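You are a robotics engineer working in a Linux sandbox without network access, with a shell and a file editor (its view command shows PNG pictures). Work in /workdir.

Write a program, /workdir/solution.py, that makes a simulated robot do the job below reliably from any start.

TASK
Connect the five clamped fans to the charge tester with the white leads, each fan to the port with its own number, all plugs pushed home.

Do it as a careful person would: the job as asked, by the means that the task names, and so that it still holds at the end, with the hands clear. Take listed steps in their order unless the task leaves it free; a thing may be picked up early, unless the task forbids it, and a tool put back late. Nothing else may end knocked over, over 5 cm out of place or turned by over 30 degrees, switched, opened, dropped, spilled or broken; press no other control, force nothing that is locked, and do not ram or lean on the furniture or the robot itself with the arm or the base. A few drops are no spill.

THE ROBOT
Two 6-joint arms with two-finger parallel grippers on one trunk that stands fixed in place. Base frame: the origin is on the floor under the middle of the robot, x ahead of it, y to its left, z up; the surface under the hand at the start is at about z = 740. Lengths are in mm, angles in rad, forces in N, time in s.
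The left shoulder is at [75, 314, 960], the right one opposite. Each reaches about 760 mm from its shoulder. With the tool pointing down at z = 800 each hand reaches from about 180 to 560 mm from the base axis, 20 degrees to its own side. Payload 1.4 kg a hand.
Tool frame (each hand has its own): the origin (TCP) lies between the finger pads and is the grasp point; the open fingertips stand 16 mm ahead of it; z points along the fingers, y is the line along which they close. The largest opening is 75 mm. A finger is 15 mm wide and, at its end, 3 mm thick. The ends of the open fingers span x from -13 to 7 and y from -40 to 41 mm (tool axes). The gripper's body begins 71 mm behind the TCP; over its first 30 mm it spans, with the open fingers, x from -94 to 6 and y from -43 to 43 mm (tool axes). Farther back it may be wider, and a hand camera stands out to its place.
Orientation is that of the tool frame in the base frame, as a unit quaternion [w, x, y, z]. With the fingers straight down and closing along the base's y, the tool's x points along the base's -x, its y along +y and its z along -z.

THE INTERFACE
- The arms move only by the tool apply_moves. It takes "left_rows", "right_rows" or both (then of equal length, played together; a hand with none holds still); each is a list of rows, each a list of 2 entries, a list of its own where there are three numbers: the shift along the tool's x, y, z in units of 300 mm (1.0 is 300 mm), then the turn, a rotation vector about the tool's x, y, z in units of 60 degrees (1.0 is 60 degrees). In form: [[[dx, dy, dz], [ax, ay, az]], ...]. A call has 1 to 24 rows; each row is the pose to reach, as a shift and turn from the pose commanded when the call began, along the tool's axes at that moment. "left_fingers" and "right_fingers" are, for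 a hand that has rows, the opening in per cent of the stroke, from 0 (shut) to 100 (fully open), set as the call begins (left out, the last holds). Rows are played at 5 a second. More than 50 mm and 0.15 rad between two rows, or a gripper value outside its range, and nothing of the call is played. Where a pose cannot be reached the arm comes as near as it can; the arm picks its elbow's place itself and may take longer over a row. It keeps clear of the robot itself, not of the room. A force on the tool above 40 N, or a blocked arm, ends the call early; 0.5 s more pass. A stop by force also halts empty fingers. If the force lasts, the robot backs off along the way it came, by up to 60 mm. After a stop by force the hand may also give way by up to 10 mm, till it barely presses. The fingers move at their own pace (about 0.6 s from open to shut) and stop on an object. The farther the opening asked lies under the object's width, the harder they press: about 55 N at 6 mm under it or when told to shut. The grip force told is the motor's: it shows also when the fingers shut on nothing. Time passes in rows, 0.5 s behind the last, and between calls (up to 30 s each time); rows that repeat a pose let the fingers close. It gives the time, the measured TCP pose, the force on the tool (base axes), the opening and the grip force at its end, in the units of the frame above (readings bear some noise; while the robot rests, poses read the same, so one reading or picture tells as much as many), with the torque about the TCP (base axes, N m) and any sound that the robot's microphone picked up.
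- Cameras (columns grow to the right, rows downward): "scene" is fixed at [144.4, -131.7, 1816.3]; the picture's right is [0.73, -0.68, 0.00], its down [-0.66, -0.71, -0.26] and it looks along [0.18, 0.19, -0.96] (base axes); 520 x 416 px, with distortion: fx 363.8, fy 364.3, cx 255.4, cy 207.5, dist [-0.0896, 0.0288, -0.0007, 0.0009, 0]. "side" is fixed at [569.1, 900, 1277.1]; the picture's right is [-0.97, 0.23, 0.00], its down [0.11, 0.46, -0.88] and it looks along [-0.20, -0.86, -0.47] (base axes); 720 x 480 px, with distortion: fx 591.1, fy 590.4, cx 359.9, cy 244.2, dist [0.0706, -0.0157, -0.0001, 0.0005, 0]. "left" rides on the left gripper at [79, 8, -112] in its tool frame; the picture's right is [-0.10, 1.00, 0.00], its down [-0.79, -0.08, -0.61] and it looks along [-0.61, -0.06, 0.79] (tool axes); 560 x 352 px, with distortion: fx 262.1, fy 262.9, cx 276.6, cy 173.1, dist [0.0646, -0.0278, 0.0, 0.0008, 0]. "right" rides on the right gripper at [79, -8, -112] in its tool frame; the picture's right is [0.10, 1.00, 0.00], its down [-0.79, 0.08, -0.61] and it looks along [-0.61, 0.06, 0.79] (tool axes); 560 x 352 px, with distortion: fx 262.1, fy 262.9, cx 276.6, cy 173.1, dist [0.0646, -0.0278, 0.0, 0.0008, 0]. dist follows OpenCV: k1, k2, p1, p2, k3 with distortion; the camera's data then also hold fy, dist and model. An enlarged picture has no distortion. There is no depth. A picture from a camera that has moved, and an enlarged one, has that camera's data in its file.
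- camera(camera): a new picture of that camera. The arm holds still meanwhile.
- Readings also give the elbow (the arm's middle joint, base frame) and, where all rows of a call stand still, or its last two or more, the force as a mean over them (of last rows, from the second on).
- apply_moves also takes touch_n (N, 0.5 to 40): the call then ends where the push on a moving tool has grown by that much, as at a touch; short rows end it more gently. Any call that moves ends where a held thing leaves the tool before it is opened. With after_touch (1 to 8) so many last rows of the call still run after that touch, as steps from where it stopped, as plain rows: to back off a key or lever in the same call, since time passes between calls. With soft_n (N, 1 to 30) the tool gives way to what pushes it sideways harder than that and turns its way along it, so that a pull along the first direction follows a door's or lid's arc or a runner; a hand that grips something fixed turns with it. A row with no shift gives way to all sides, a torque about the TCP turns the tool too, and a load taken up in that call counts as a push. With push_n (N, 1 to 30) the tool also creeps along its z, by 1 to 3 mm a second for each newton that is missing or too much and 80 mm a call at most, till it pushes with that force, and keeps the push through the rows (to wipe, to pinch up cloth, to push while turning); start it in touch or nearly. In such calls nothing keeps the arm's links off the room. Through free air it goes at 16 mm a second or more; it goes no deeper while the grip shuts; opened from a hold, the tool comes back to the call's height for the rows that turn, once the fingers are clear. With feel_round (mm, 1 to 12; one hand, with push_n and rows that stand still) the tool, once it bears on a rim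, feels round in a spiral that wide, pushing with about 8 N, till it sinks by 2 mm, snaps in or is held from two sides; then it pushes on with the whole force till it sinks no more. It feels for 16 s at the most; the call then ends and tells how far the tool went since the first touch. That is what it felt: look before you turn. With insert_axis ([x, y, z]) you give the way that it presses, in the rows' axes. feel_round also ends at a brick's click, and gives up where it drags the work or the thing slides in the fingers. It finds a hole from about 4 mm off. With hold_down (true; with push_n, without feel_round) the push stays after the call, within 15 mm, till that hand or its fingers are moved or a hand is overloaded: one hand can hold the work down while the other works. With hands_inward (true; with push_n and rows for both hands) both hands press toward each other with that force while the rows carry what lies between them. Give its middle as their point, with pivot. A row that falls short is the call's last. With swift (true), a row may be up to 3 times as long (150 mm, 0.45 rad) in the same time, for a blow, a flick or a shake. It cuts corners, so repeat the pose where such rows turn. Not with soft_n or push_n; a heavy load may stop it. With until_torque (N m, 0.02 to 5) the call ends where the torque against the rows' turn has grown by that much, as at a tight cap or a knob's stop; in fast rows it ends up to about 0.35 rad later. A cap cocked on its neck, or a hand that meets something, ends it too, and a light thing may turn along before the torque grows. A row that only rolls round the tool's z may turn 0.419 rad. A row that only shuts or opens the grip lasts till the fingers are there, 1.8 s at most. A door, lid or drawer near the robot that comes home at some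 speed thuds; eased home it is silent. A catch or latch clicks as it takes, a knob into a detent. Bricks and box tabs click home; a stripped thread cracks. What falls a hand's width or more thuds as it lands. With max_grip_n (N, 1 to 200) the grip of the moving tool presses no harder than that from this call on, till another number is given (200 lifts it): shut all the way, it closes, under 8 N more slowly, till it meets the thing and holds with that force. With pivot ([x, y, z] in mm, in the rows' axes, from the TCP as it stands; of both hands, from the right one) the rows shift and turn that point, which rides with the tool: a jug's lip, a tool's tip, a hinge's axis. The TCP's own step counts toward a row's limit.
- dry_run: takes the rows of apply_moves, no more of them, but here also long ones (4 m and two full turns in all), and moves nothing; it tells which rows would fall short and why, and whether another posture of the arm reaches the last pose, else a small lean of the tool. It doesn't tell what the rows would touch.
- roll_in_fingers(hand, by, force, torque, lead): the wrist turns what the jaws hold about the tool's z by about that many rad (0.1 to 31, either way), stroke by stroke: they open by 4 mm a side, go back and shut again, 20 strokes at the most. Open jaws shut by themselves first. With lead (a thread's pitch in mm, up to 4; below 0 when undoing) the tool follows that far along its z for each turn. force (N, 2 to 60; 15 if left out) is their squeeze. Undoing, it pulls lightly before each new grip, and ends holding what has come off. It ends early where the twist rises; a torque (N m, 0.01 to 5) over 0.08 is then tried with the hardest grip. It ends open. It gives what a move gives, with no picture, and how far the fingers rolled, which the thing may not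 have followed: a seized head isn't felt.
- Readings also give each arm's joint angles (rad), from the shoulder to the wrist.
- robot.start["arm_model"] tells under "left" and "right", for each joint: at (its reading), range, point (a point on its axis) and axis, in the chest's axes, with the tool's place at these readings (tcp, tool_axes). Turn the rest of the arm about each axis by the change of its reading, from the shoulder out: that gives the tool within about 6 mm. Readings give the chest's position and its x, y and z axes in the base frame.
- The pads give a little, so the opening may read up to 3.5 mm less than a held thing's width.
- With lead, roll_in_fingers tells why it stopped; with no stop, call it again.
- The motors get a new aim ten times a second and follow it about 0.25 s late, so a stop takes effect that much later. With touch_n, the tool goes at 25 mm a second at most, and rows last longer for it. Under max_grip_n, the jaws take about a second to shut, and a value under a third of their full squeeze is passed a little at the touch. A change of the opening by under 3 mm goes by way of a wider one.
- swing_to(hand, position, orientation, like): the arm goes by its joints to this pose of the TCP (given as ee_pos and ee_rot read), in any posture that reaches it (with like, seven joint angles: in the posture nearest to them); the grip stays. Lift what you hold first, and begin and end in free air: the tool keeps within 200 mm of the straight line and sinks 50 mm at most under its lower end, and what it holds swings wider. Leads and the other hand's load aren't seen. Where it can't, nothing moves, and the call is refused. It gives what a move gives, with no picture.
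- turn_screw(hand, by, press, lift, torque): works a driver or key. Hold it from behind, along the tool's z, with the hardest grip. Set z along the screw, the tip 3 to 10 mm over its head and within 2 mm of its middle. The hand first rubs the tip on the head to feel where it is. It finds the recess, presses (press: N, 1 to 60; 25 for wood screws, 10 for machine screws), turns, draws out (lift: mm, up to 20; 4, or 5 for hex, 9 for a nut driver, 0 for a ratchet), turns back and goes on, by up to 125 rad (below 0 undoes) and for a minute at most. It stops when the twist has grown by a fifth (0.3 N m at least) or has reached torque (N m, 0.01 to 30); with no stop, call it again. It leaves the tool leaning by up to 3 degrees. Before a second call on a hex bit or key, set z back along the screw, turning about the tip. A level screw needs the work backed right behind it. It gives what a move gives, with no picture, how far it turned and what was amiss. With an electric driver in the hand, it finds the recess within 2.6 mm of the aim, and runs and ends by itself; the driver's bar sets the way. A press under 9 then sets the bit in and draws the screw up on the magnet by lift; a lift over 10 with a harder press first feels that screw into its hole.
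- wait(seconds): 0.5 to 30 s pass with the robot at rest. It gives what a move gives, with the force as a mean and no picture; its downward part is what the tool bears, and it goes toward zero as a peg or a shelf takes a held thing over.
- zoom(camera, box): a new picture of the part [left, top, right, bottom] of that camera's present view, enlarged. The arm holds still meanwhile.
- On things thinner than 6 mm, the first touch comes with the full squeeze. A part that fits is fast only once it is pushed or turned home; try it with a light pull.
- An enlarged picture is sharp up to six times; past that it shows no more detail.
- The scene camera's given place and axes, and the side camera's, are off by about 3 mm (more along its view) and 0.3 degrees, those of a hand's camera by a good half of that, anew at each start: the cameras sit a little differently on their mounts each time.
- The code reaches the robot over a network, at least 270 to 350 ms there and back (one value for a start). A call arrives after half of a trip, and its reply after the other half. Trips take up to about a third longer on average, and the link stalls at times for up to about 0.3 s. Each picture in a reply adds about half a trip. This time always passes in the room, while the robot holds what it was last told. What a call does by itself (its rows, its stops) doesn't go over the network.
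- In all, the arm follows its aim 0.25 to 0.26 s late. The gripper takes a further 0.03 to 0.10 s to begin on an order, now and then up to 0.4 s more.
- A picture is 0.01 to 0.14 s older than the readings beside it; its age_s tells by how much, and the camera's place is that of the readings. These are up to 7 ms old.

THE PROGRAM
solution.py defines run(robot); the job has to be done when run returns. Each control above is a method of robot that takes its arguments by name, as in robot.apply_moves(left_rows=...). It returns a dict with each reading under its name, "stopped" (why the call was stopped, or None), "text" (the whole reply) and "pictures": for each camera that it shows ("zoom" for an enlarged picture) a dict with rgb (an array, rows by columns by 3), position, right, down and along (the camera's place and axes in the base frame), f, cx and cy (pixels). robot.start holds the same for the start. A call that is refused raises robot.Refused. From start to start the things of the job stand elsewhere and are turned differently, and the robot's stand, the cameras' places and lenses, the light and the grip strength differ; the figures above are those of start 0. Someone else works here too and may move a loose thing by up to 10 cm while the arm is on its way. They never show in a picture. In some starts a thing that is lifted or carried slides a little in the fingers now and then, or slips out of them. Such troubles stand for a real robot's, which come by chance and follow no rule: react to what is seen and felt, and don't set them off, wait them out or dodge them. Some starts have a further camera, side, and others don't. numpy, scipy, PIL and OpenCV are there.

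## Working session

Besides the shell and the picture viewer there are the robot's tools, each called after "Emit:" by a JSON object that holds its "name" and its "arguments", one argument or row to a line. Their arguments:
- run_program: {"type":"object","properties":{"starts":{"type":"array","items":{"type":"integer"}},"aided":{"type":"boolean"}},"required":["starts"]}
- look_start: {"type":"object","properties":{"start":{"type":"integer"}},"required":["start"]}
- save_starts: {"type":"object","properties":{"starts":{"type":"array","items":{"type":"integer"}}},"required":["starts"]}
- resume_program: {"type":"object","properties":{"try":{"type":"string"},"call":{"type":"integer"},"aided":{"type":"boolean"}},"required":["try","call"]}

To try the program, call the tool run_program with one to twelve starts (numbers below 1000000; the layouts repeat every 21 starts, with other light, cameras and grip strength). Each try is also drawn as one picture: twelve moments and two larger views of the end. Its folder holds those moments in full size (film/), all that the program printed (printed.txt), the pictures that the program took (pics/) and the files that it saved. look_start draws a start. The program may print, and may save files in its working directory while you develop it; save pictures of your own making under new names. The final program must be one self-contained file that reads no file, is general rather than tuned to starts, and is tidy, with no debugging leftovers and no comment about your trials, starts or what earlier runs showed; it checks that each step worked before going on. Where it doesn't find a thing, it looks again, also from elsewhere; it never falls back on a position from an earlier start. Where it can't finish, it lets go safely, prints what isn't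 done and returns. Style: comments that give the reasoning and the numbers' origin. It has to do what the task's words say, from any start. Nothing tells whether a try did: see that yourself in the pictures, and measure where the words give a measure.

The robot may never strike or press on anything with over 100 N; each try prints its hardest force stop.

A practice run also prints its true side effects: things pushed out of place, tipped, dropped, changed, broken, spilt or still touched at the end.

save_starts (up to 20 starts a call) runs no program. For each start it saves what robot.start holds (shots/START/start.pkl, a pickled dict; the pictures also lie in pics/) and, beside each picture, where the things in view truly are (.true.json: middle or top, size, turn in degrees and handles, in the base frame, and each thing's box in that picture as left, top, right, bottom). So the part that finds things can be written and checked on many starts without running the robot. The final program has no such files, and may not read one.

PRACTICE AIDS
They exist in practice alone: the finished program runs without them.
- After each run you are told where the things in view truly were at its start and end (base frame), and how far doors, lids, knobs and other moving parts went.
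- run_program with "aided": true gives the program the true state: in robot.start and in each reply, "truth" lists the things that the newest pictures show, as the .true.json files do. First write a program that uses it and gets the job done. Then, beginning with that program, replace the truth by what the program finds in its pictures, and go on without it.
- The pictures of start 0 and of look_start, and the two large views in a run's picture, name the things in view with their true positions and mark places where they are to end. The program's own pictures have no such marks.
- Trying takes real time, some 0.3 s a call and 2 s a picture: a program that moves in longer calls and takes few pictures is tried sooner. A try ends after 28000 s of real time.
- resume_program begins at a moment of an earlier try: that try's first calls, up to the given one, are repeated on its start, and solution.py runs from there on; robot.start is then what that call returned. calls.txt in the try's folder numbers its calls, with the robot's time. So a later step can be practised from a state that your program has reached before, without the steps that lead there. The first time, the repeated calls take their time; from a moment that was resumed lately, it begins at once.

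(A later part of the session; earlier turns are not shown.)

```bash
cd /workdir && cat src/c_job.py | head -520
```

```text
PAD = np.array([1.8, 0, 11.8])
HINGE = np.array([-2.0, 0, 3.5])
CORNER = np.array([-10.0, 0, 2.5])
LOOP = np.array([[170, 0, 16], [147, 0, 16], [120, -10, 8], [90, -45, 0], [55, -82, 0], [25, -65, 35], [5, -30, 62], [0, 0, 45]])
SEARCH = [(100, 190), (110, 370), (-20, 320), (220, 320), (100, 20), (-80, 130), (0, 470), (210, 470), (330, 300)]


def channel(n):
    return PITCH * (3 - n)


def socket(n):
    return pose(SOCKET + [0, channel(n), 0])


def port(n):
    return pose([0, channel(n), 0], lying(0, 90))


def seated(shape, mouth):
    return Plug(shape, mouth @ pose([1.2 - shape.length / 2, 0, 0]))


def at_cord(plug):
    return any(norm(end[:2] - [45, -165]) < 65 and end[1] > -185 for end in plug.ends)


def gapes(view, mouth, size):
    patch = np.array([[0, y, z] for y in np.linspace(-.3, .3, 7) for z in (-.1, 0, .1)]) * size
    shifts = np.array([[0, y, z] for y in np.arange(-1.5, 2, .5) for z in np.arange(-1.5, 2, .5)])
    inner = sample(view.gray, view.pixel(apply(mouth, patch + shifts[:, None]))).mean(1).min()
    face = np.array([[0, y, z] for y in np.linspace(-1.8, 1.8, 60) for z in np.linspace(-1.5, 1.5, 30)]) * size
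    dark, light = np.percentile(sample(view.gray, view.pixel(apply(mouth, face))[None]), [3, 70])
    log('gapes', inner / light, dark / light)  #DEV
    return inner < min(0.6 * light, dark + 0.3 * (light - dark))


def hand_points(opening):
    back = np.r_[0:45:3, 45:86:8].astype(float)
    inner, rear, front = opening / 2 + 0 * back, HEEL[0] + 0 * back, TOE[0] - 0.9 * back
    outer = inner + np.maximum(2.84 + .18 * back, .55 * back - 7)
    lines = (rear, inner), (rear, outer), ((rear + front) / 2, outer), (front, inner), (front, inner + 3)
    fingers = [np.c_[x, s * y, HEEL[2] - back] for s in (-1, 1) for x, y in lines]
    ring = np.linspace(0, 2 * np.pi, 16)
    camera = [np.c_[85 + 22 * np.cos(ring), y + 0 * ring, 22 * np.sin(ring) - 119] for y in (-22, 0, 22)]
    return np.vstack(fingers + camera)


def grip_angle(G):
    return np.degrees(np.arctan2(G[2, 0], -G[0, 0]))


def spun(G, angle):
    return G @ pose(CORNER, turn([0, np.radians(angle), 0])) @ pose(-CORNER)


def grasp_pose(plug, backward, tilt, lean, opening, twist=0):
    along, across = plug.P[:3, 0], min(plug.P[:3, 1], plug.P[:3, 2], key=lambda axis: abs(axis[2]))
    if (np.cross(along, across)[2] < 0) != backward:
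        across = -across
    R = lying(np.degrees(np.arctan2(-across[0], across[1])) + twist, 0, lean * np.degrees(np.arcsin(across[2]))) @ attitude(0, tilt)
    T = placed(PAD, R, apply(plug.P, [-2, 0, 0]))
    level = T[2, 3]
    if plug.shape is WIDE and not backward:
        T = placed(HINGE, R, apply(plug.P, CORNER * [1, 0, 0]) + CORNER[2] * np.cross(along, across))
    floor = plug.lowest if plug.lowest < TABLE + 8 else TABLE + 3
    lift = max(0, floor + 0.5 - apply(T, hand_points(opening))[:, 2].min())
    return shifted(T, lift * UP), T[2, 3] + lift - level


def fan_tilts(hand, n):
    plug = seated(SMALL, socket(n))
    return [tilt for tilt in (34, 38, 30, 42, 26, 46, 22, 49) if hand.reaches(grasp_pose(plug, False, tilt - 2, 0, 12)[0])]


def tool_for(hand, mouth, depth):
    return mouth @ pose([depth, 0, 0] - hand.held.shape.tip) @ inv(hand.held.P)


def shove(peak):
    return [*range(7, peak, 2), *[peak] * 5, *range(peak, 5, -3), 5]


def check_hold(hand):
    if hand.width < 5:
        hand.held = None
        raise Trouble('the plug has left the fingers')


def measure_hold(hand, sure=True):
    check_hold(hand)
    view, fits = hand.look(apply(hand.T, hand.held.middle), 48), []
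    slips = [(0, across) for across in (0, -3, 3, -6, 6)] + [(along, 0) for along in (-4, 4, -8, 8)]
    for (along, across), angle in itertools.product(slips, (0, -8, 8, -17, 17, -28, 28)):
        guess = shifted(hand.T @ spun(hand.held.P, angle) @ pose([along, 0, 0]), across * view.T[:3, 1])
        plug = fit_plug(view, Plug(hand.held.shape, guess), [1 if sure else .3, .4, 1, .03, .07, .01], 2.5)
        change = to_step(inv(hand.T @ hand.held.P @ pose(CORNER)) @ plug.P @ pose(CORNER))
        fits.append((plug.score - norm(change[:3]) / 100 - abs(change[4]) / 5, plug))
        if sure and fits[0][1].score > 0.85:
            break
    plug = max(fits, key=lambda fit: fit[0])[1]
    dev_fit(plug, 'hold', (inv(hand.T) @ plug.P)[:3, 3], grip_angle(inv(hand.T) @ plug.P), 'was', hand.held.middle, grip_angle(hand.held.P), 'corner', apply(inv(hand.T) @ plug.P, CORNER))  #DEV
    if plug.score < 0.55:
        raise Trouble('the plug does not sit squarely in the fingers')
    hand.held = Plug(plug.shape, inv(hand.T) @ plug.P)


class Job:
    def __init__(self, robot):
        self.robot = robot
        self.left, self.right = Hand(robot, 'left', np.eye(4)), Hand(robot, 'right', np.eye(4))
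        self.hand, self.bench = None, np.eye(4)
        self.in_fan, self.in_port, self.unchecked = set(), set(), set()
        self.proud, self.landing, self.reasons = {}, {}, {}
        self.bystanders, self.awkward, self.overhead = [], [], None
        self.steps = {n: [] for n in (5, 4, 3, 2, 1)}

    def hand_for(self, n):
        near, far = (self.right, self.left) if n > 3 else (self.left, self.right)
        return near if fan_tilts(near, n) or not fan_tilts(far, n) else far

    def park(self, hand):
        hand.travel(self.bench @ pose([300, hand.side * 430, 980], attitude(0, 10)), fingers=75)

    def find_bench(self):
        for hand in (self.left, self.right):
            self.park(hand)
        for name in ('scene', 'scene', 'side'):
            if name in self.robot.start['pictures']:
                view = View(self.robot.camera(camera=name)['pictures'][name])
                score, T = match_tester(view, pose([-390, 0, TABLE - 740]) @ view.told, 150, [0])
                log('bench', score, (T @ inv(view.told))[:3, 3])  #DEV
                if score > 0.45:
                    self.bench = self.left.base = self.right.base = T @ inv(view.told)
                    DEV['B'] = self.bench  #DEV
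                    return
        raise Trouble('the tester is not in sight')

    def use(self, hand):
        if self.hand not in (None, hand):
            self.park(self.hand)
        self.hand = hand
        if not hand.calibrated:
            self.calibrate(hand)

    def calibrate(self, hand):
        stations = [(-10, 90, 130, 0, 0), (10, 10, 90, -30, 5), (-20, 170, 80, -30, 0), (-10, 60, 80, 20, 12), (-52, 85, 75, 0, 0)]
        for first in (0, 3, 1):
            hand.forget()
            shares = []
            for x, y, z, heading, tilt in stations[first:] + stations[:first]:
                poses = [pose([x - 2.2 * more, hand.side * (y + more), z + 30 * bool(self.in_port)],
                              attitude(hand.side * heading, tilt + more)) for more in range(0, 31, 3)]
                hand.go(next(filter(hand.reaches, poses), poses[-1]), fingers=75)
                shares.append(hand.learn(hand.look(), self.landmarks()))
            log('NOTE shares' if min(shares) < .7 else 'shares', np.array(shares) * 100)  #DEV
            if np.median(shares) > 0.72 and hand.learn_fingers():
                break
        else:
            raise Trouble(f'the {hand.name} camera does not show the tester clearly')
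        hand.calibrated = True
        log('calibrated', hand.error[:6] * 1000, hand.error[6:])  #DEV
        DEV[hand.name] = hand.mount, hand.error, hand.doubt  #DEV

    def landmarks(self):
        free = [min((abs(y - channel(n)) for n in self.in_fan), default=PITCH) > 10 for y in SOCKET_EDGES[:, 1]]
        return np.vstack([TESTER_EDGES, SOCKET_EDGES[free]])

    def finished_plugs(self):
        return [seated(SMALL, socket(n)) for n in self.in_fan] + [seated(WIDE, port(n)) for n in self.in_port]

    def room(self, T, opening):
        stand = apply(self.bench, [[-500, -700, 0], [176, 700, 895]])
        standing = [[[-6, channel(n) - 9, 0], [6, channel(n) + 9, 60]] for n in self.in_port]
        return distance_to(np.array([*SOLIDS, stand, *standing]), apply(T, hand_points(opening))).min()

    def crowding(self, T, opening):
        points = apply(T, hand_points(opening))[:, None]
        return max([0] + [25 - norm(points - LOOP - [0, channel(n), 0], axis=2).min() for n in self.in_fan & self.in_port])

    def view_from(self, poses, opening):
        hand = self.hand
        for T in poses:
            if self.room(T, opening) > 25 and hand.reaches(T):
                hand.travel(T, fingers=opening)
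                view = hand.look()
                if not hand.learn(view, self.landmarks()):
                    hand.local = np.eye(4)
                    view.T = hand.T @ view.lens
                return view
        return None

    def scan(self, point, distance=280, heading=0):
        sight = self.hand.mount[:3, 3] * [1, 0, 1] + distance * np.array([-.342, 0, .94])
        angles = sorted(itertools.product((heading, heading / 2, 0), range(-10, 70, 5)), key=lambda a: a[1] - 0.5 * abs(a[0]))
        poses = [placed(sight, attitude(*a), [point[0], point[1], TABLE]) for a in dict.fromkeys(angles)]
        view, plugs = self.view_from([shifted(T, max(0, 45 - T[2, 3]) * UP) for T in poses], 30), []
        for spot in thick_spots(view) if view else []:
            x, y, _ = apply(inv(self.bench), spot)
            gaps = [norm(view.pixel(spot) - view.pixel(p.middle)) / view.scale(p.middle) for p in self.finished_plugs() + plugs]
            if x > 180 and abs(y) < 600 and min(gaps, default=99) > 17:
                plug = identify(view, spot)
                if not (plug and plug.score > 0.92 and abs(plug.P[2, 1]) < 0.3):
                    plug = identify(self.hand.look(spot, 80), spot) if norm(spot[:2] - point[:2]) < 250 else None
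                plugs += [plug] if plug else []
        log('scan', point, plugs)  #DEV
        return plugs

    def inspect(self, plug, shape):
        heading = (heading_of(plug.P) + 90) % 180 - 90
        near = [(norm(p.middle - plug.middle) + 50 * (p.shape is not shape), p) for p in self.scan(plug.middle, 220, np.clip(heading, -50, 50))]
        for _, guess in sorted(near + [(75, plug)], key=lambda option: option[0]):
            self.overhead = self.hand.look(guess.middle, 80)
            found = identify(self.overhead, guess.middle)
            if found:
                if found.shape is not shape: log('NOTE shape', plug, found)  #DEV
                return found
            if guess is plug:
                raise Trouble(f'the {shape.name} plug is not where it was seen')

    def examine(self, n):
        self.use(self.hand_for(n))
        hand, plug = self.hand, seated(SMALL, socket(n))
        if not self.view_from([pose([30 - 2.2 * tilt, channel(n), 130], attitude(0, tilt)) for tilt in range(10, 50, 5)], 75):
            raise Trouble(f'the camera cannot get a view of lead {n}')
        log('examine', n, n in self.in_fan, n in self.in_port)  #DEV
        DEV['tag'] = 'exam'  #DEV
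        if n in self.in_port and gapes(hand.look(port(n)[:3, 3], 60), port(n), [0, 14, 6.4]):
            self.in_port.remove(n)
            self.landing.pop(n, None)
            log('NOTE port empty', n)  #DEV
        view = hand.look(plug.middle, 70)
        DEV['tag'] = None  #DEV
        found = max((fit_plug(view, Plug(SMALL, shifted(plug.P, [-out, 0, 0])), [3, 1, .3, .02, .02, .03], 2)
                     for out in (0, 2.5, 5)), key=lambda fit: fit.score)
        dev_fit(found, 'seat', found.middle - plug.middle)  #DEV
        self.proud.pop(n, None)
        if gapes(view, socket(n), [0, 10, 3.6]) and found.score < 0.6:
            if n in self.in_fan: log('NOTE socket empty', n)  #DEV
            self.in_fan.discard(n)
        elif found.score > 0.6 and plug.middle[0] - found.middle[0] > 1.1:
            self.proud[n] = plug.middle[0] - found.middle[0]
            log('NOTE proud', n)  #DEV

    def plan_grasp(self, plug, tilts):
        view, options = self.overhead, []
        white = whiteness(view, 25 * view.scale(plug.middle))
        cv2.fillConvexPoly(white, cv2.convexHull(np.int32(view.pixel(apply(plug.P, plug.shape.body * 1.4)))), 0)
        ranked = [*enumerate(tilts), *enumerate((34, 26, 18, 10, 2, 42, 50, -6), 25)]
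        gaps = (16, 0), (11, 0), (7, 0), (20, 18), (20, -18), (24, 32), (24, -32)
        for backward, (rank, tilt), (gap, twist), lean in itertools.product((False, True), ranked, gaps, (1, 0.5, 0)):
            opening = plug.shape.width + gap
            T, lift = grasp_pose(plug, backward, tilt, lean, opening, twist)
            room = self.room(T, opening)
            if room > 1:
                blind = out_of_sight(apply(T, self.hand.mount[:3, 3]), apply(plug.P, plug.shape.body)).mean()
                track = [[x, y, HEEL[2]] for x in (0, HEEL[0]) for y in np.linspace(-opening / 2 - 4, opening / 2 + 4, 30)]
                clutter = sample(white, view.pixel(apply(T, track))[None]).max()
                cost = (100 * backward + rank + 3 * (1 - lean) + 3 * max(0, lift - 3) - opening / 6 + abs(twist) / 2.2
                        + 2 * blind + max(0, 5 - room) + 2.5 * clutter + self.crowding(T, opening) / 4)
                options.append((cost, T, (backward, tilt, lean, opening, twist)))
        for _, T, grasp in sorted(options, key=lambda option: option[0]):
            if self.hand.reaches(T) and self.hand.reaches(shifted(T, 12 * UP)):
                return grasp
        raise Trouble(f'the fingers cannot get at the {plug.shape.name} plug')

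    def follow(self, plug, span):
        hand = self.hand
        if out_of_sight(apply(hand.T, hand.mount[:3, 3]), apply(plug.P, plug.shape.body)).mean() > 0.3:
            hand.learn(hand.look(), self.landmarks(), free=False)
            return plug
        view, sigma = hand.look(plug.middle, 60), [2, 2, 2, .05, .03, .05]
        found = fit_plug(view, plug, sigma, 3)
        if found.score < 0.85:
            guesses = [shifted(plug.P, view.T[:3, :2] @ [np.cos(a), np.sin(a)] * span) for a in np.radians(range(0, 360, 60))]
            guesses += [plug.P @ pose(R=lying(0, dip, roll)) for dip, roll in ((-15, 0), (15, 0), (0, -30), (0, 30))]
            found = max([found] + [fit_plug(view, Plug(plug.shape, P), sigma, 3) for P in guesses],
                        key=lambda fit: fit.score - norm(to_step(inv(plug.P) @ fit.P)[3:]) / 5)
        if found.score < 0.65:
            found = identify(view, plug.middle, [plug.shape]) or found
        dev_fit(found, 'follow')  #DEV
        return found if found.score > 0.55 else None

    def take(self, plug, tilts):
        hand, shape, bias = self.hand, plug.shape, np.zeros(3)
        looped = any(-125 < plug.middle[1] - channel(n) < -20 < plug.middle[0] < 140 for n in self.in_fan & self.in_port)
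        if looped: log('NOTE looped')  #DEV
        for height in (30, 11):
            grasp = self.plan_grasp(plug, tilts)
            log('take', plug, grasp)  #DEV
            T = shifted(grasp_pose(plug, *grasp)[0], height * UP)
            way = [shifted(T, [0, -35, 0])] + [T] * (height < 30) if looped else [T]
            if height == 30 or norm(to_step(inv(hand.T) @ T)[3:]) > 0.2:
                hand.travel(shifted(way[0], max(0, 45 - T[2, 3]) * UP), height=50, fingers=grasp[3], rest=1)
            if norm(hand.go(*way, step=12, fingers=grasp[3])) > 10:
                raise Trouble('something is in the way of the hand')
            plug = self.follow(plug, 4)
            if not plug:
                raise Trouble(f'the {shape.name} plug is no longer under the hand')
        for attempt in range(5):
            T = shifted(grasp_pose(plug, *grasp)[0], -bias)
            hand.go(shifted(T, np.clip(hand.T[2, 3] - T[2, 3] + 5 * bool(attempt), 7, 14) * UP), T, step=6)
            plug = self.follow(plug, 3) or plug
            miss = apply(hand.T, PAD) - apply(grasp_pose(plug, *grasp)[0], PAD)
            log('miss', miss @ plug.P[:3, 0], miss)  #DEV
            if abs(miss @ plug.P[:3, 0]) < 1.8 + 0.4 * attempt and abs(miss[2]) < 1.4 + 0.6 * attempt and norm(miss) < 6:
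                break
            bias = np.clip(bias + 0.5 * miss, -4, 4)
        else:
            raise Trouble(f'the fingers do not get down beside the {shape.name} plug')
        G = inv(hand.T) @ plug.P
        hand.grip(0)
        log('gripped', hand.width)  #DEV
        on_edge = hand.width < shape.thick + 0.4
        if not -2.6 < hand.width - (shape.thick if on_edge else shape.width) < 0.4:
            raise Trouble(f'the fingers stopped at {hand.width:.1f} mm, which is not a {shape.name} plug')
        hand.held = Plug(shape, pose(G[:3, 3] * [1, 0, 1], lying(0, grip_angle(G) - 180, 90 * on_edge)))
        return not grasp[0] and not on_edge

    def release(self):
        hand = self.hand
        hand.held = None
        hand.go(hand.T, rest=3)
        hand.grip(max(hand.width + 4, 28))
        hand.go(shifted(hand.T, 60 * UP), step=20)

    def resting_pose(self, spot):
        hand, options = self.hand, []
        for heading in range(-90, 91, 15):
            for dip in (0, 15, 30, 50, 70, 85, -15):
                for roll in (0, 40, -40, 55, -55, 125, -125, 140, -140, 180):
                    plug = Plug(hand.held.shape, pose([*spot, 0], lying(heading, dip, roll)))
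                    T = shifted(plug.P, (TABLE + 2 - plug.lowest) * UP) @ inv(hand.held.P)
                    lift = max(0, TABLE + 2 - apply(T, hand_points(28))[:, 2].min())
                    if lift < 8 and T[2, 2] < -0.6 and self.room(T, 28) > 5:
                        cost = (abs(heading) + abs(dip) + 3 * lift + abs((roll + 90) % 180 - 90) / 2
                                + 40 * abs(T[2, 1] - hand.T[2, 1]) + 4 * self.crowding(T, 28))
                        options.append((cost, shifted(T, lift * UP)))
        return next((T for _, T in sorted(options, key=lambda option: option[0]) if hand.reaches(T)), None)

    def hoist(self):
        hand, low = self.hand, self.hand.T
        start = np.array([max(low[0, 3], 430 + self.bench[0, 3]), low[1, 3], 0])
        stages = [pose(start + z * UP, attitude(0, tilt)) for z, tilt in ((130, 50), (200, 63), (260, 75), (320, 86), (375, 88))]
        for T in [shifted(low, 70 * UP), *stages]:
            lag = hand.go(T, step=25)
            check_hold(hand)
            if lag[2] > (55 if self.in_port and 130 < T[2, 3] < 375 else 15):
                log('SNAG', T[2, 3], lag)  #DEV
                hand.go(shifted(low, 40 * UP), step=20)
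                return False
        return True

    def bay(self, n):
        hand, y = self.hand, channel(n)
        if hand is not self.hand_for(n):
            while abs(y) < 300 and not hand.reaches(placed(PAD, attitude(0, 30), [105, y, TABLE + 5])):
                y += 10 * hand.side
        return y

    def lay(self, n):
        hand, G = self.hand, self.hand.held.P
        repeats = self.steps[n].count(self.lay_again)
        x, y = np.array([135, self.bay(n)]) + [(0, 0), (10, 14), (-6, -12), (14, -4)][repeats % 4]
        under = y + 55 * (hand.held.shape is SMALL)
        roll = turn(0.9 * hand.side * np.sign(G[0, 0]) * abs(G[1, 2]) * G[:3, 0])
        high, middle, low = (attitude(0, tilt) @ roll for tilt in (88, 83, 53))
        hand.go(pose([x, hand.T[1, 3], 375], high), pose([x, under, 375], high), step=30, rest=6)
        check_hold(hand)
        hand.go(pose([x, under, 275], middle), pose([x - 23, y + 25, 170], low), step=18, rest=0)
        self.landing[n] = np.array([x - 34, under - 4, TABLE])

    def bring_over(self, n):
        low = self.hand.T
        if self.hoist():
            self.lay(n)
        elif n == 5 and self.hand.held.shape is SMALL:
            self.landing[n] = np.mean(CORD, axis=0)
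        else:
            self.hand.go(shifted(low, 3 * UP), step=12)
            self.hand.held = None
            raise Trouble('the lead is caught')

    def put_down(self, n):
        hand, y = self.hand, self.bay(n) + 47 * (self.hand.held.shape is WIDE)
        for spot in [((105, 120, 95)[len(self.steps[n]) // 2 % 3], y)] + [(105, y + hand.side * 20 * k) for k in range(8)]:
            T = self.resting_pose(spot)
            if T is not None:
                hand.travel(T, height=60 if n in self.in_fan else 110, step=18, max_grip_n=200)
                self.landing[n] = np.array([*spot, TABLE])
                self.awkward = [middle for middle in self.awkward if norm(middle[:2] - spot) > 80]
                break
        self.release()

    def push_home(self, mouth, sight):
        hand, bias = self.hand, np.zeros(3)
        way = mouth[:3, 0]
        for lean in (0, 2, 4, 6, 8):
            aim = mouth @ pose(R=lying(0, -lean))
            if all(hand.reaches(tool_for(hand, aim, depth)) for depth in (-3, hand.held.shape.nose)):
                break
        else:
            raise Trouble('the arm cannot line the plug up')

        def tip():
            return apply(inv(mouth) @ hand.T @ hand.held.P, hand.held.shape.tip)

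        for attempt in range(4):
            hand.go(*[shifted(tool_for(hand, aim, depth), -bias) for depth in (-10, -2.5)], step=4)
            hand.learn(hand.look(mouth[:3, 3], sight), self.landmarks(), free=False, least=20)
            miss = tip() * [0, 1, 1]
            log('lined up', tip(), lean)  #DEV
            if norm(miss) < 1.8 + 0.3 * attempt:
                break
            bias += 0.4 * mouth[:3, :3] @ miss
        hand.go(shifted(tool_for(hand, aim, 1.5), -bias), step=2, way=way, push=[1])
        enough = None
        for push in [[3], [4, 6], *map(shove, (9, 13, 16, 19, 22))]:
            centring = mouth[:3, 1:3] @ np.clip(tip()[1:], -4, 4) * (0.4 / max(push) if max(push) < 9 else 0)
            with suppress(Stopped):
                hand.go(tool_for(hand, aim, max(tip()[0] + 2, 5)), step=2, way=way - centring, push=push)
            log('push', max(push), tip())  #DEV
            if 'snap' in hand.heard:
                enough = min(max(13, *push) + 3 * (hand.held.shape is WIDE), 22)
            if max(push) == enough:
                return True
            check_hold(hand)
            astray = norm(tip()[1:]) > 5 or tip()[0] > hand.held.shape.nose + 7 or max(push) >= 9 and tip()[0] < 1.8
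            if astray and not enough:
                break
        hand.go(hand.T, rest=3)
        hand.go(shifted(hand.T, -16 * way), step=4)
        return False

    def find_loose(self, n):
        zone, options = self.landing.get(n, np.array([105, channel(n) + 25]))[:2], []

        def effort(plug):
            away = min(norm(end[:2] - zone) for end in plug.ends)
            failures = sum(norm(plug.middle - middle) < 20 for middle in self.awkward)
            beyond = away > 75 and self.hand.side * plug.middle[1] < -30
            doubt = np.clip(6 * (plug.clutter - 60), 0, 330) + 1000 * max(0, 0.9 - plug.score)
            detour = (plug.shape is WIDE) * (700 if at_cord(plug) else 300)
            return away - 350 * (away < 75) + detour + 330 * failures + doubt + 900 * beyond

        left_over = any(p.shape is SMALL and p.middle[1] < channel(5) for p in self.bystanders)
        right_first = self.hand_for(n) is self.right if n in self.landing else n > 3 or n == 3 and left_over
        for hand in (self.right, self.left) if right_first else (self.left, self.right):
            self.use(hand)
            self.bystanders = []
            for looks, spot in enumerate([zone] + [(x, hand.side * y) for x, y in SEARCH]):
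                plugs = self.scan(spot) if hand.side * spot[1] > -80 else []
                self.bystanders += plugs
                options += [(effort(plug), hand, plug) for plug in plugs]
                if looks and any(option[0] < min(350 + 50 * looks, 800) for option in options):
                    break
            else:
                continue
            break
        if not options:
            raise Trouble('no loose lead is in sight')
        _, hand, plug = min(options, key=lambda option: option[0])
        self.use(self.hand_for(n) if norm(plug.middle[:2] - zone) < 75 else hand)
        return plug

    def fan_end(self, n):
        plug = self.find_loose(n)
        hand, tilts = self.hand, fan_tilts(self.hand, n)
        self.awkward.append(plug.middle)
        plug = self.inspect(plug, plug.shape)
        self.awkward[-1] = plug.middle
        square = self.take(plug, [tilt + np.degrees(np.arcsin(plug.P[2, 0])) for tilt in tilts])
        square = square and plug.shape is SMALL and bool(tilts) and min(tilts) - 5 < grip_angle(hand.held.P) < 53
        self.bystanders = [p for p in self.bystanders if min(norm(p.middle - end) for end in plug.ends) > 20]
        if square and n == 5 and at_cord(plug):
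            self.landing[n] = plug.ends[1]
            ahead = max(0, 130 - plug.middle[0])
            hand.go(*[shifted(hand.T, way) for way in ([0, 0, 7], [ahead, 0, 7], [ahead, 0, 40])], step=6)
        else:
            self.bring_over(n)
        if not square: log('NOTE not square')  #DEV
        self.enter_fan(n) if square else self.put_down(n)

    def enter_fan(self, n):
        hand, near = self.hand, tool_for(self.hand, socket(n), -25)
        hand.go(shifted(near, [0, 10, 40]), shifted(near, 20 * UP), step=18)
        hand.learn(hand.look(), self.landmarks(), least=30)
        for offset in ([0, 0, 0.2], [0, 0, 0.8], [0, 1.2, 0], [0, -1.2, 0], [0, 0, -1.2]):
            mouth = shifted(socket(n), offset)
            hand.go(tool_for(hand, mouth, -60), step=12)
            measure_hold(hand)
            hand.go(tool_for(hand, mouth, -14), step=12)
            if self.push_home(mouth, 110):
                self.in_fan.add(n)
                return self.release()
        raise Trouble(f'the small plug does not go into fan {n}')

    def regrip(self, plug, T):
        hand = self.hand
        hand.travel(shifted(T, [-15, 0, 40]), fingers=plug.shape.width + 14)
        hand.learn(hand.look(), self.landmarks(), least=20)
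        hand.go(shifted(T, 20 * UP), T, step=8)
        hand.grip(0)
        hand.held = Plug(plug.shape, inv(T) @ plug.P)
        log('regripped', hand.width)  #DEV
        check_hold(hand)

    def pull_out(self):
        hand = self.hand
        T, out = hand.T, -(hand.T @ hand.held.P)[:3, 0]
        for pull in range(1, 16):
            pops = hand.pops
            hand.go(shifted(T, 12 * out), step=4, way=out, push=[pull] * 3 + [min(pull, 5)])
            hand.pops = pops
            log('pull', pull, hand.T[:3, 3] - T[:3, 3])  #DEV
            check_hold(hand)
            if (hand.T[:3, 3] - T[:3, 3]) @ out > 11:
                return
```

```bash
cd /workdir && sed -n 520,720p src/c_job.py; cat src/dev.py
```

```text
                return
        self.release()
        raise Trouble('the plug does not come out')

    def regrip_at_fan(self, n):
        self.use(self.hand_for(n))
        plug = seated(SMALL, shifted(socket(n), [-self.proud.pop(n, 0), 0, 0]))
        self.regrip(plug, grasp_pose(plug, False, (fan_tilts(self.hand, n) + [49])[0], 0, 26)[0])

    def seat_again(self, n):
        self.unchecked.add(n)
        self.regrip_at_fan(n)
        with suppress(Stopped):
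            self.hand.go(shifted(self.hand.T, [3, 0, 0]), step=2, way=socket(n)[:3, 0], push=[3, 5] + shove(16))
        self.release()

    def lay_again(self, n):
        self.regrip_at_fan(n)
        self.pull_out()
        self.in_fan.remove(n)
        self.hand.go(tool_for(self.hand, shifted(socket(n), 10 * UP), -50), step=12)
        self.bring_over(n)
        self.enter_fan(n)

    def start_over(self, n):
        self.use(self.hand_for(n))
        plug = seated(WIDE, port(n))
        self.regrip(plug, placed(PAD, attitude(0, max(10, self.upright(n) + 2)), plug.middle))
        self.pull_out()
        self.in_port.remove(n)
        self.bring_over(n)
        self.put_down(n)

    def upright(self, n):
        return next((tilt for tilt in range(-20, 20, 2) if self.hand.reaches(pose([0, channel(n), 40], attitude(0, tilt)))), 20)

    def find_wide(self, n):
        def doubt(plug):
            away = norm(plug.middle - self.landing[n])
            alike = [other for other in self.bystanders if plug.P[:3, 0] @ other.P[:3, 0] > 0.97]
            unmoved = any(norm(plug.middle - other.middle) < 12 for other in alike)
            paired = any(other.shape is SMALL and norm(plug.middle - other.ends[1]) < 20 for other in plugs)
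            owned = any(norm(plug.middle - self.landing[m]) < away for m in (self.in_fan - self.in_port) & set(self.landing))
            return away + 100 * (unmoved + paired + owned + (plug.shape is SMALL))

        for offset, distance in (([0, 0, 0], 260), ([-50, 40, 0], 280), ([40, -60, 0], 280)):
            plugs = self.scan(self.landing[n] + offset, distance)
            if plugs and min(map(doubt, plugs)) < 125:
                plug = self.inspect(min(plugs, key=doubt), WIDE)
                if plug.shape is WIDE:
                    return plug
        del self.landing[n]
        raise Trouble(f'the wide plug of lead {n} is not in sight')

    def stand_up(self, n, goal):
        hand, G = self.hand, self.hand.held.P
        wall = pose([-5, TESTER[0][1], 0], lying(90)) if n == 5 else pose([TESTER[0][0], min(channel(n) + 35, 155), 0])
        first, way = grip_angle(G), wall[:3, 0]

        def against_wall(angle):
            tilt = np.interp(angle, [45, 92], [-10, 4])
            depth = np.interp(angle - tilt, [35, 55, 80], [-8, -10, -7])
            return wall @ placed(apply(spun(G, angle - first), WIDE.tip), attitude(0, tilt), [-2, 0, depth])

        hand.travel(shifted(against_wall(first), -8 * way), height=55)
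        hand.learn(hand.look(), self.landmarks())
        hand.go(shifted(against_wall(first), -way), step=4, rest=0)
        hand.grip(0, 1, 5)
        angle, push = first, 1.4
        for _ in range(12):
            T = against_wall(min(angle + 15, goal + 2))
            hand.go(T, step=3, way=way, push=[push])
            check_hold(hand)
            while angle < 120 and apply(inv(wall) @ hand.T @ spun(G, angle - first), WIDE.tip)[0] > -1:
                angle += 1
            log('pivot', push, angle, apply(inv(wall) @ hand.T @ spun(G, angle - first), WIDE.tip))  #DEV
            if angle > goal - 3:
                break
            push = np.clip(push + 0.12 * (T[:3, 3] - hand.T[:3, 3]) @ way, 0.5, 5.5)
        hand.grip(0)
        hand.held = Plug(WIDE, spun(G, angle - first))
        hand.go(shifted(hand.T, -10 * way), wall @ placed(PAD, attitude(0, 0), [-42, 0, 28]), step=12)
        measure_hold(hand, sure=False)

    def port_end(self, n):
        self.use(self.hand_for(n))
        hand = self.hand
        square = self.take(self.find_wide(n), [28, 22, 34, 16, 10, 40])
        hand.go(shifted(hand.T, (55 if hand.T[0, 3] < 70 else 30) * UP), step=12)
        check_hold(hand)
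        if not square:
            log('NOTE not square')  #DEV
            return self.put_down(n)
        measure_hold(hand)
        upright = self.upright(n)
        for _ in range(6):
            if grip_angle(hand.held.P) < max(70, 86 + upright):
                self.stand_up(n, max(84, 93 + upright))
                continue
            hand.travel(tool_for(hand, port(n), -14), height=55)
            hand.learn(hand.look(), self.landmarks())
            if self.push_home(port(n), 90):
                self.in_port.add(n)
                self.unchecked.add(n)
                return self.release()
            hand.travel(placed(PAD, attitude(0, 0), [25, channel(n) + 35, 55]), height=55)
            measure_hold(hand, sure=False)
        raise Trouble(f'the wide plug does not go into port {n}')

    def recover(self, n):
        hand = self.hand
        for _ in range(3):
            try:
                if hand.held and hand.width > 5:
                    hand.go(hand.T, rest=3)
                    return self.put_down(n)
                return self.release()
            except (Trouble, self.robot.Refused) as why:
                log('recover', why)  #DEV
                hand.held = None

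    def next_step(self, n):
        if n not in self.in_fan:
            return self.start_over if n in self.in_port else self.fan_end
        if n in self.in_port:
            return self.seat_again if n in self.proud else None
        if n in self.proud or n not in self.landing or self.steps[n][-2:] == [self.port_end] * 2:
            return self.lay_again
        return self.port_end

    def attempt(self, step, n):
        try:
            if step != self.examine: log('===', step.__name__, n)  #DEV
            step(n)
        except Exception as why:
            self.reasons[n] = why
            log('TROUBLE', why, '' if isinstance(why, (Trouble, self.robot.Refused)) else 'Error ' + traceback.format_exc())  #DEV
            dev_side(self, 'trouble')  #DEV
            self.recover(n)
            if step != self.examine and n in self.in_fan | self.in_port:
                self.unchecked.add(n)
        if self.left.pops or self.right.pops:
            log('NOTE pop')  #DEV
            self.left.pops = self.right.pops = 0
            self.unchecked |= self.in_fan | self.in_port

    def work(self):
        surveyed = False
        while True:
            for n in sorted(self.unchecked, reverse=self.hand is self.right):
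                self.attempt(self.examine, n)
            self.unchecked = set()
            todo = [n for n, steps in self.steps.items() if self.next_step(n) and len(steps) < 16]
            if DEV['clock'] > DEV.get('cap', 1700): return  #DEV
            if todo:
                n, surveyed = todo[0], False
                step = self.next_step(n)
                self.steps[n].append(step)
                if len(self.steps[n]) % 7 == 0:
                    self.hand_for(n).calibrated = False
                self.attempt(step, n)
            elif surveyed:
                return
            else:
                self.unchecked, surveyed = self.in_fan | self.in_port, True

    def withdraw(self):
        for _ in range(3):
            with suppress(Trouble, self.robot.Refused):
                return self.park(self.hand)
        print(f'The {self.hand.name} hand could not be moved clear.')

    def report(self):
        for n in sorted(self.steps):
            ends = [f'fan {n}'] * (n not in self.in_fan or n in self.proud) + [f'port {n}'] * (n not in self.in_port)
            if ends:
                print(f'Not done: no plug is home in {" or ".join(ends)} ({self.reasons.get(n, "it did not stay in")}).')
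        if not any(map(self.next_step, self.steps)):
            print('All five fans are connected to their ports.')


def run(robot):
    job = Job(robot)
    try:
        job.find_bench()
    except (Trouble, robot.Refused) as why:
        print(f'Not done: no fan is connected ({why}).')
        return
    job.work()
    job.withdraw()
    job.report()
    dev_side(job, 'end')  #DEV
import pickle, time, traceback
np.set_printoptions(precision=1, suppress=True, linewidth=200)
LOG = []; LOGF = []; DEV = dict(clock=0, n=0)
def log(*a):
    LOGF.append('%6.1f ' % DEV['clock'] + ' '.join(('%.2f' % x if isinstance(x, float) else str(x)) for x in a))
def dev_pic(hand, view, reply):
    for e in LOG[-30:]:
        if 'view' in e: e['T'] = e.pop('view').T
    DEV['truth'] = reply.get('truth'); DEV['n'] += 1
    c = list(reply['pictures'].values())[0]
    LOG.append(dict(kind='pic', n=DEV['n'], h=getattr(hand, 'name', None), cam={**c, 'rgb': cv2.imencode('.png', np.ascontiguousarray(c['rgb']))[1]}, view=view, load=(hand.held.shape.name, hand.held.P) if hand and hand.held else None, tool=hand.T if hand else None, lens=hand.lens(hand.error) if hand else None,
                    q=hand.q if hand else None, w=hand.width if hand else None, truth=reply.get('truth'), clock=DEV['clock'], tag=DEV.get('tag')))
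    log('PIC', DEV['n'])
def dev_move(hand):
    DEV['clock'] = hand.reply['clock']
    extra = [l for l in hand.reply['text'].split('\n') if not l.startswith(('clock', 'left_', 'right_', 'chest', 'stops so far', 'left joints', 'right joints'))]
    if extra: log('TEXT', extra)
def dev_dump():
    for e in LOG:
        if 'view' in e: e['T'] = e.pop('view').T
    pickle.dump((LOG, DEV), open('log.pkl', 'wb')); open('log.txt', 'w').write('\n'.join(LOGF) + '\n')
_run = run
def run(robot):
    try: _run(robot)
    except Exception:
        print(traceback.format_exc()[-300:]); log(traceback.format_exc())
    finally: dev_dump()
def dev_found(view, found):
    found = sorted(found, key=lambda f: -f[0])
    if view.f[0] > 300: log('identify', *['%.2f %s' % f for f in found[:3]])
    if found and hasattr(found[0][1], 'fitted'): LOG[-1]['fit'] = found[0][1].fitted
def dev_fit(plug, what, *more):
    log(what, plug, *more)
    if hasattr(plug, 'fitted'): LOG[-1]['fit'] = plug.fitted; LOG[-1]['what'] = what
def dev_side(job, tag, P=(100, 0, 20), size=420):
    robot = job.robot; cam = 'side' if 'side' in robot.start['pictures'] else 'scene'
    v = View(robot.start['pictures'][cam]); v.T = job.bench @ v.told; P = np.array(P, float)
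    uv = v.pixel(P); s = size / 2 * v.f[0] / norm(v.T[:3, 3] - P)
    r = robot.zoom(camera=cam, box=[int(max(0, uv[0] - s * 1.3)), int(max(0, uv[1] - s)), int(min(v.w, uv[0] + s * 1.3)), int(min(v.h, uv[1] + s))])
    v = View(r['pictures']['zoom']); v.T = job.bench @ v.told; DEV['tag'] = tag; dev_pic(None, v, r); DEV['tag'] = None
```

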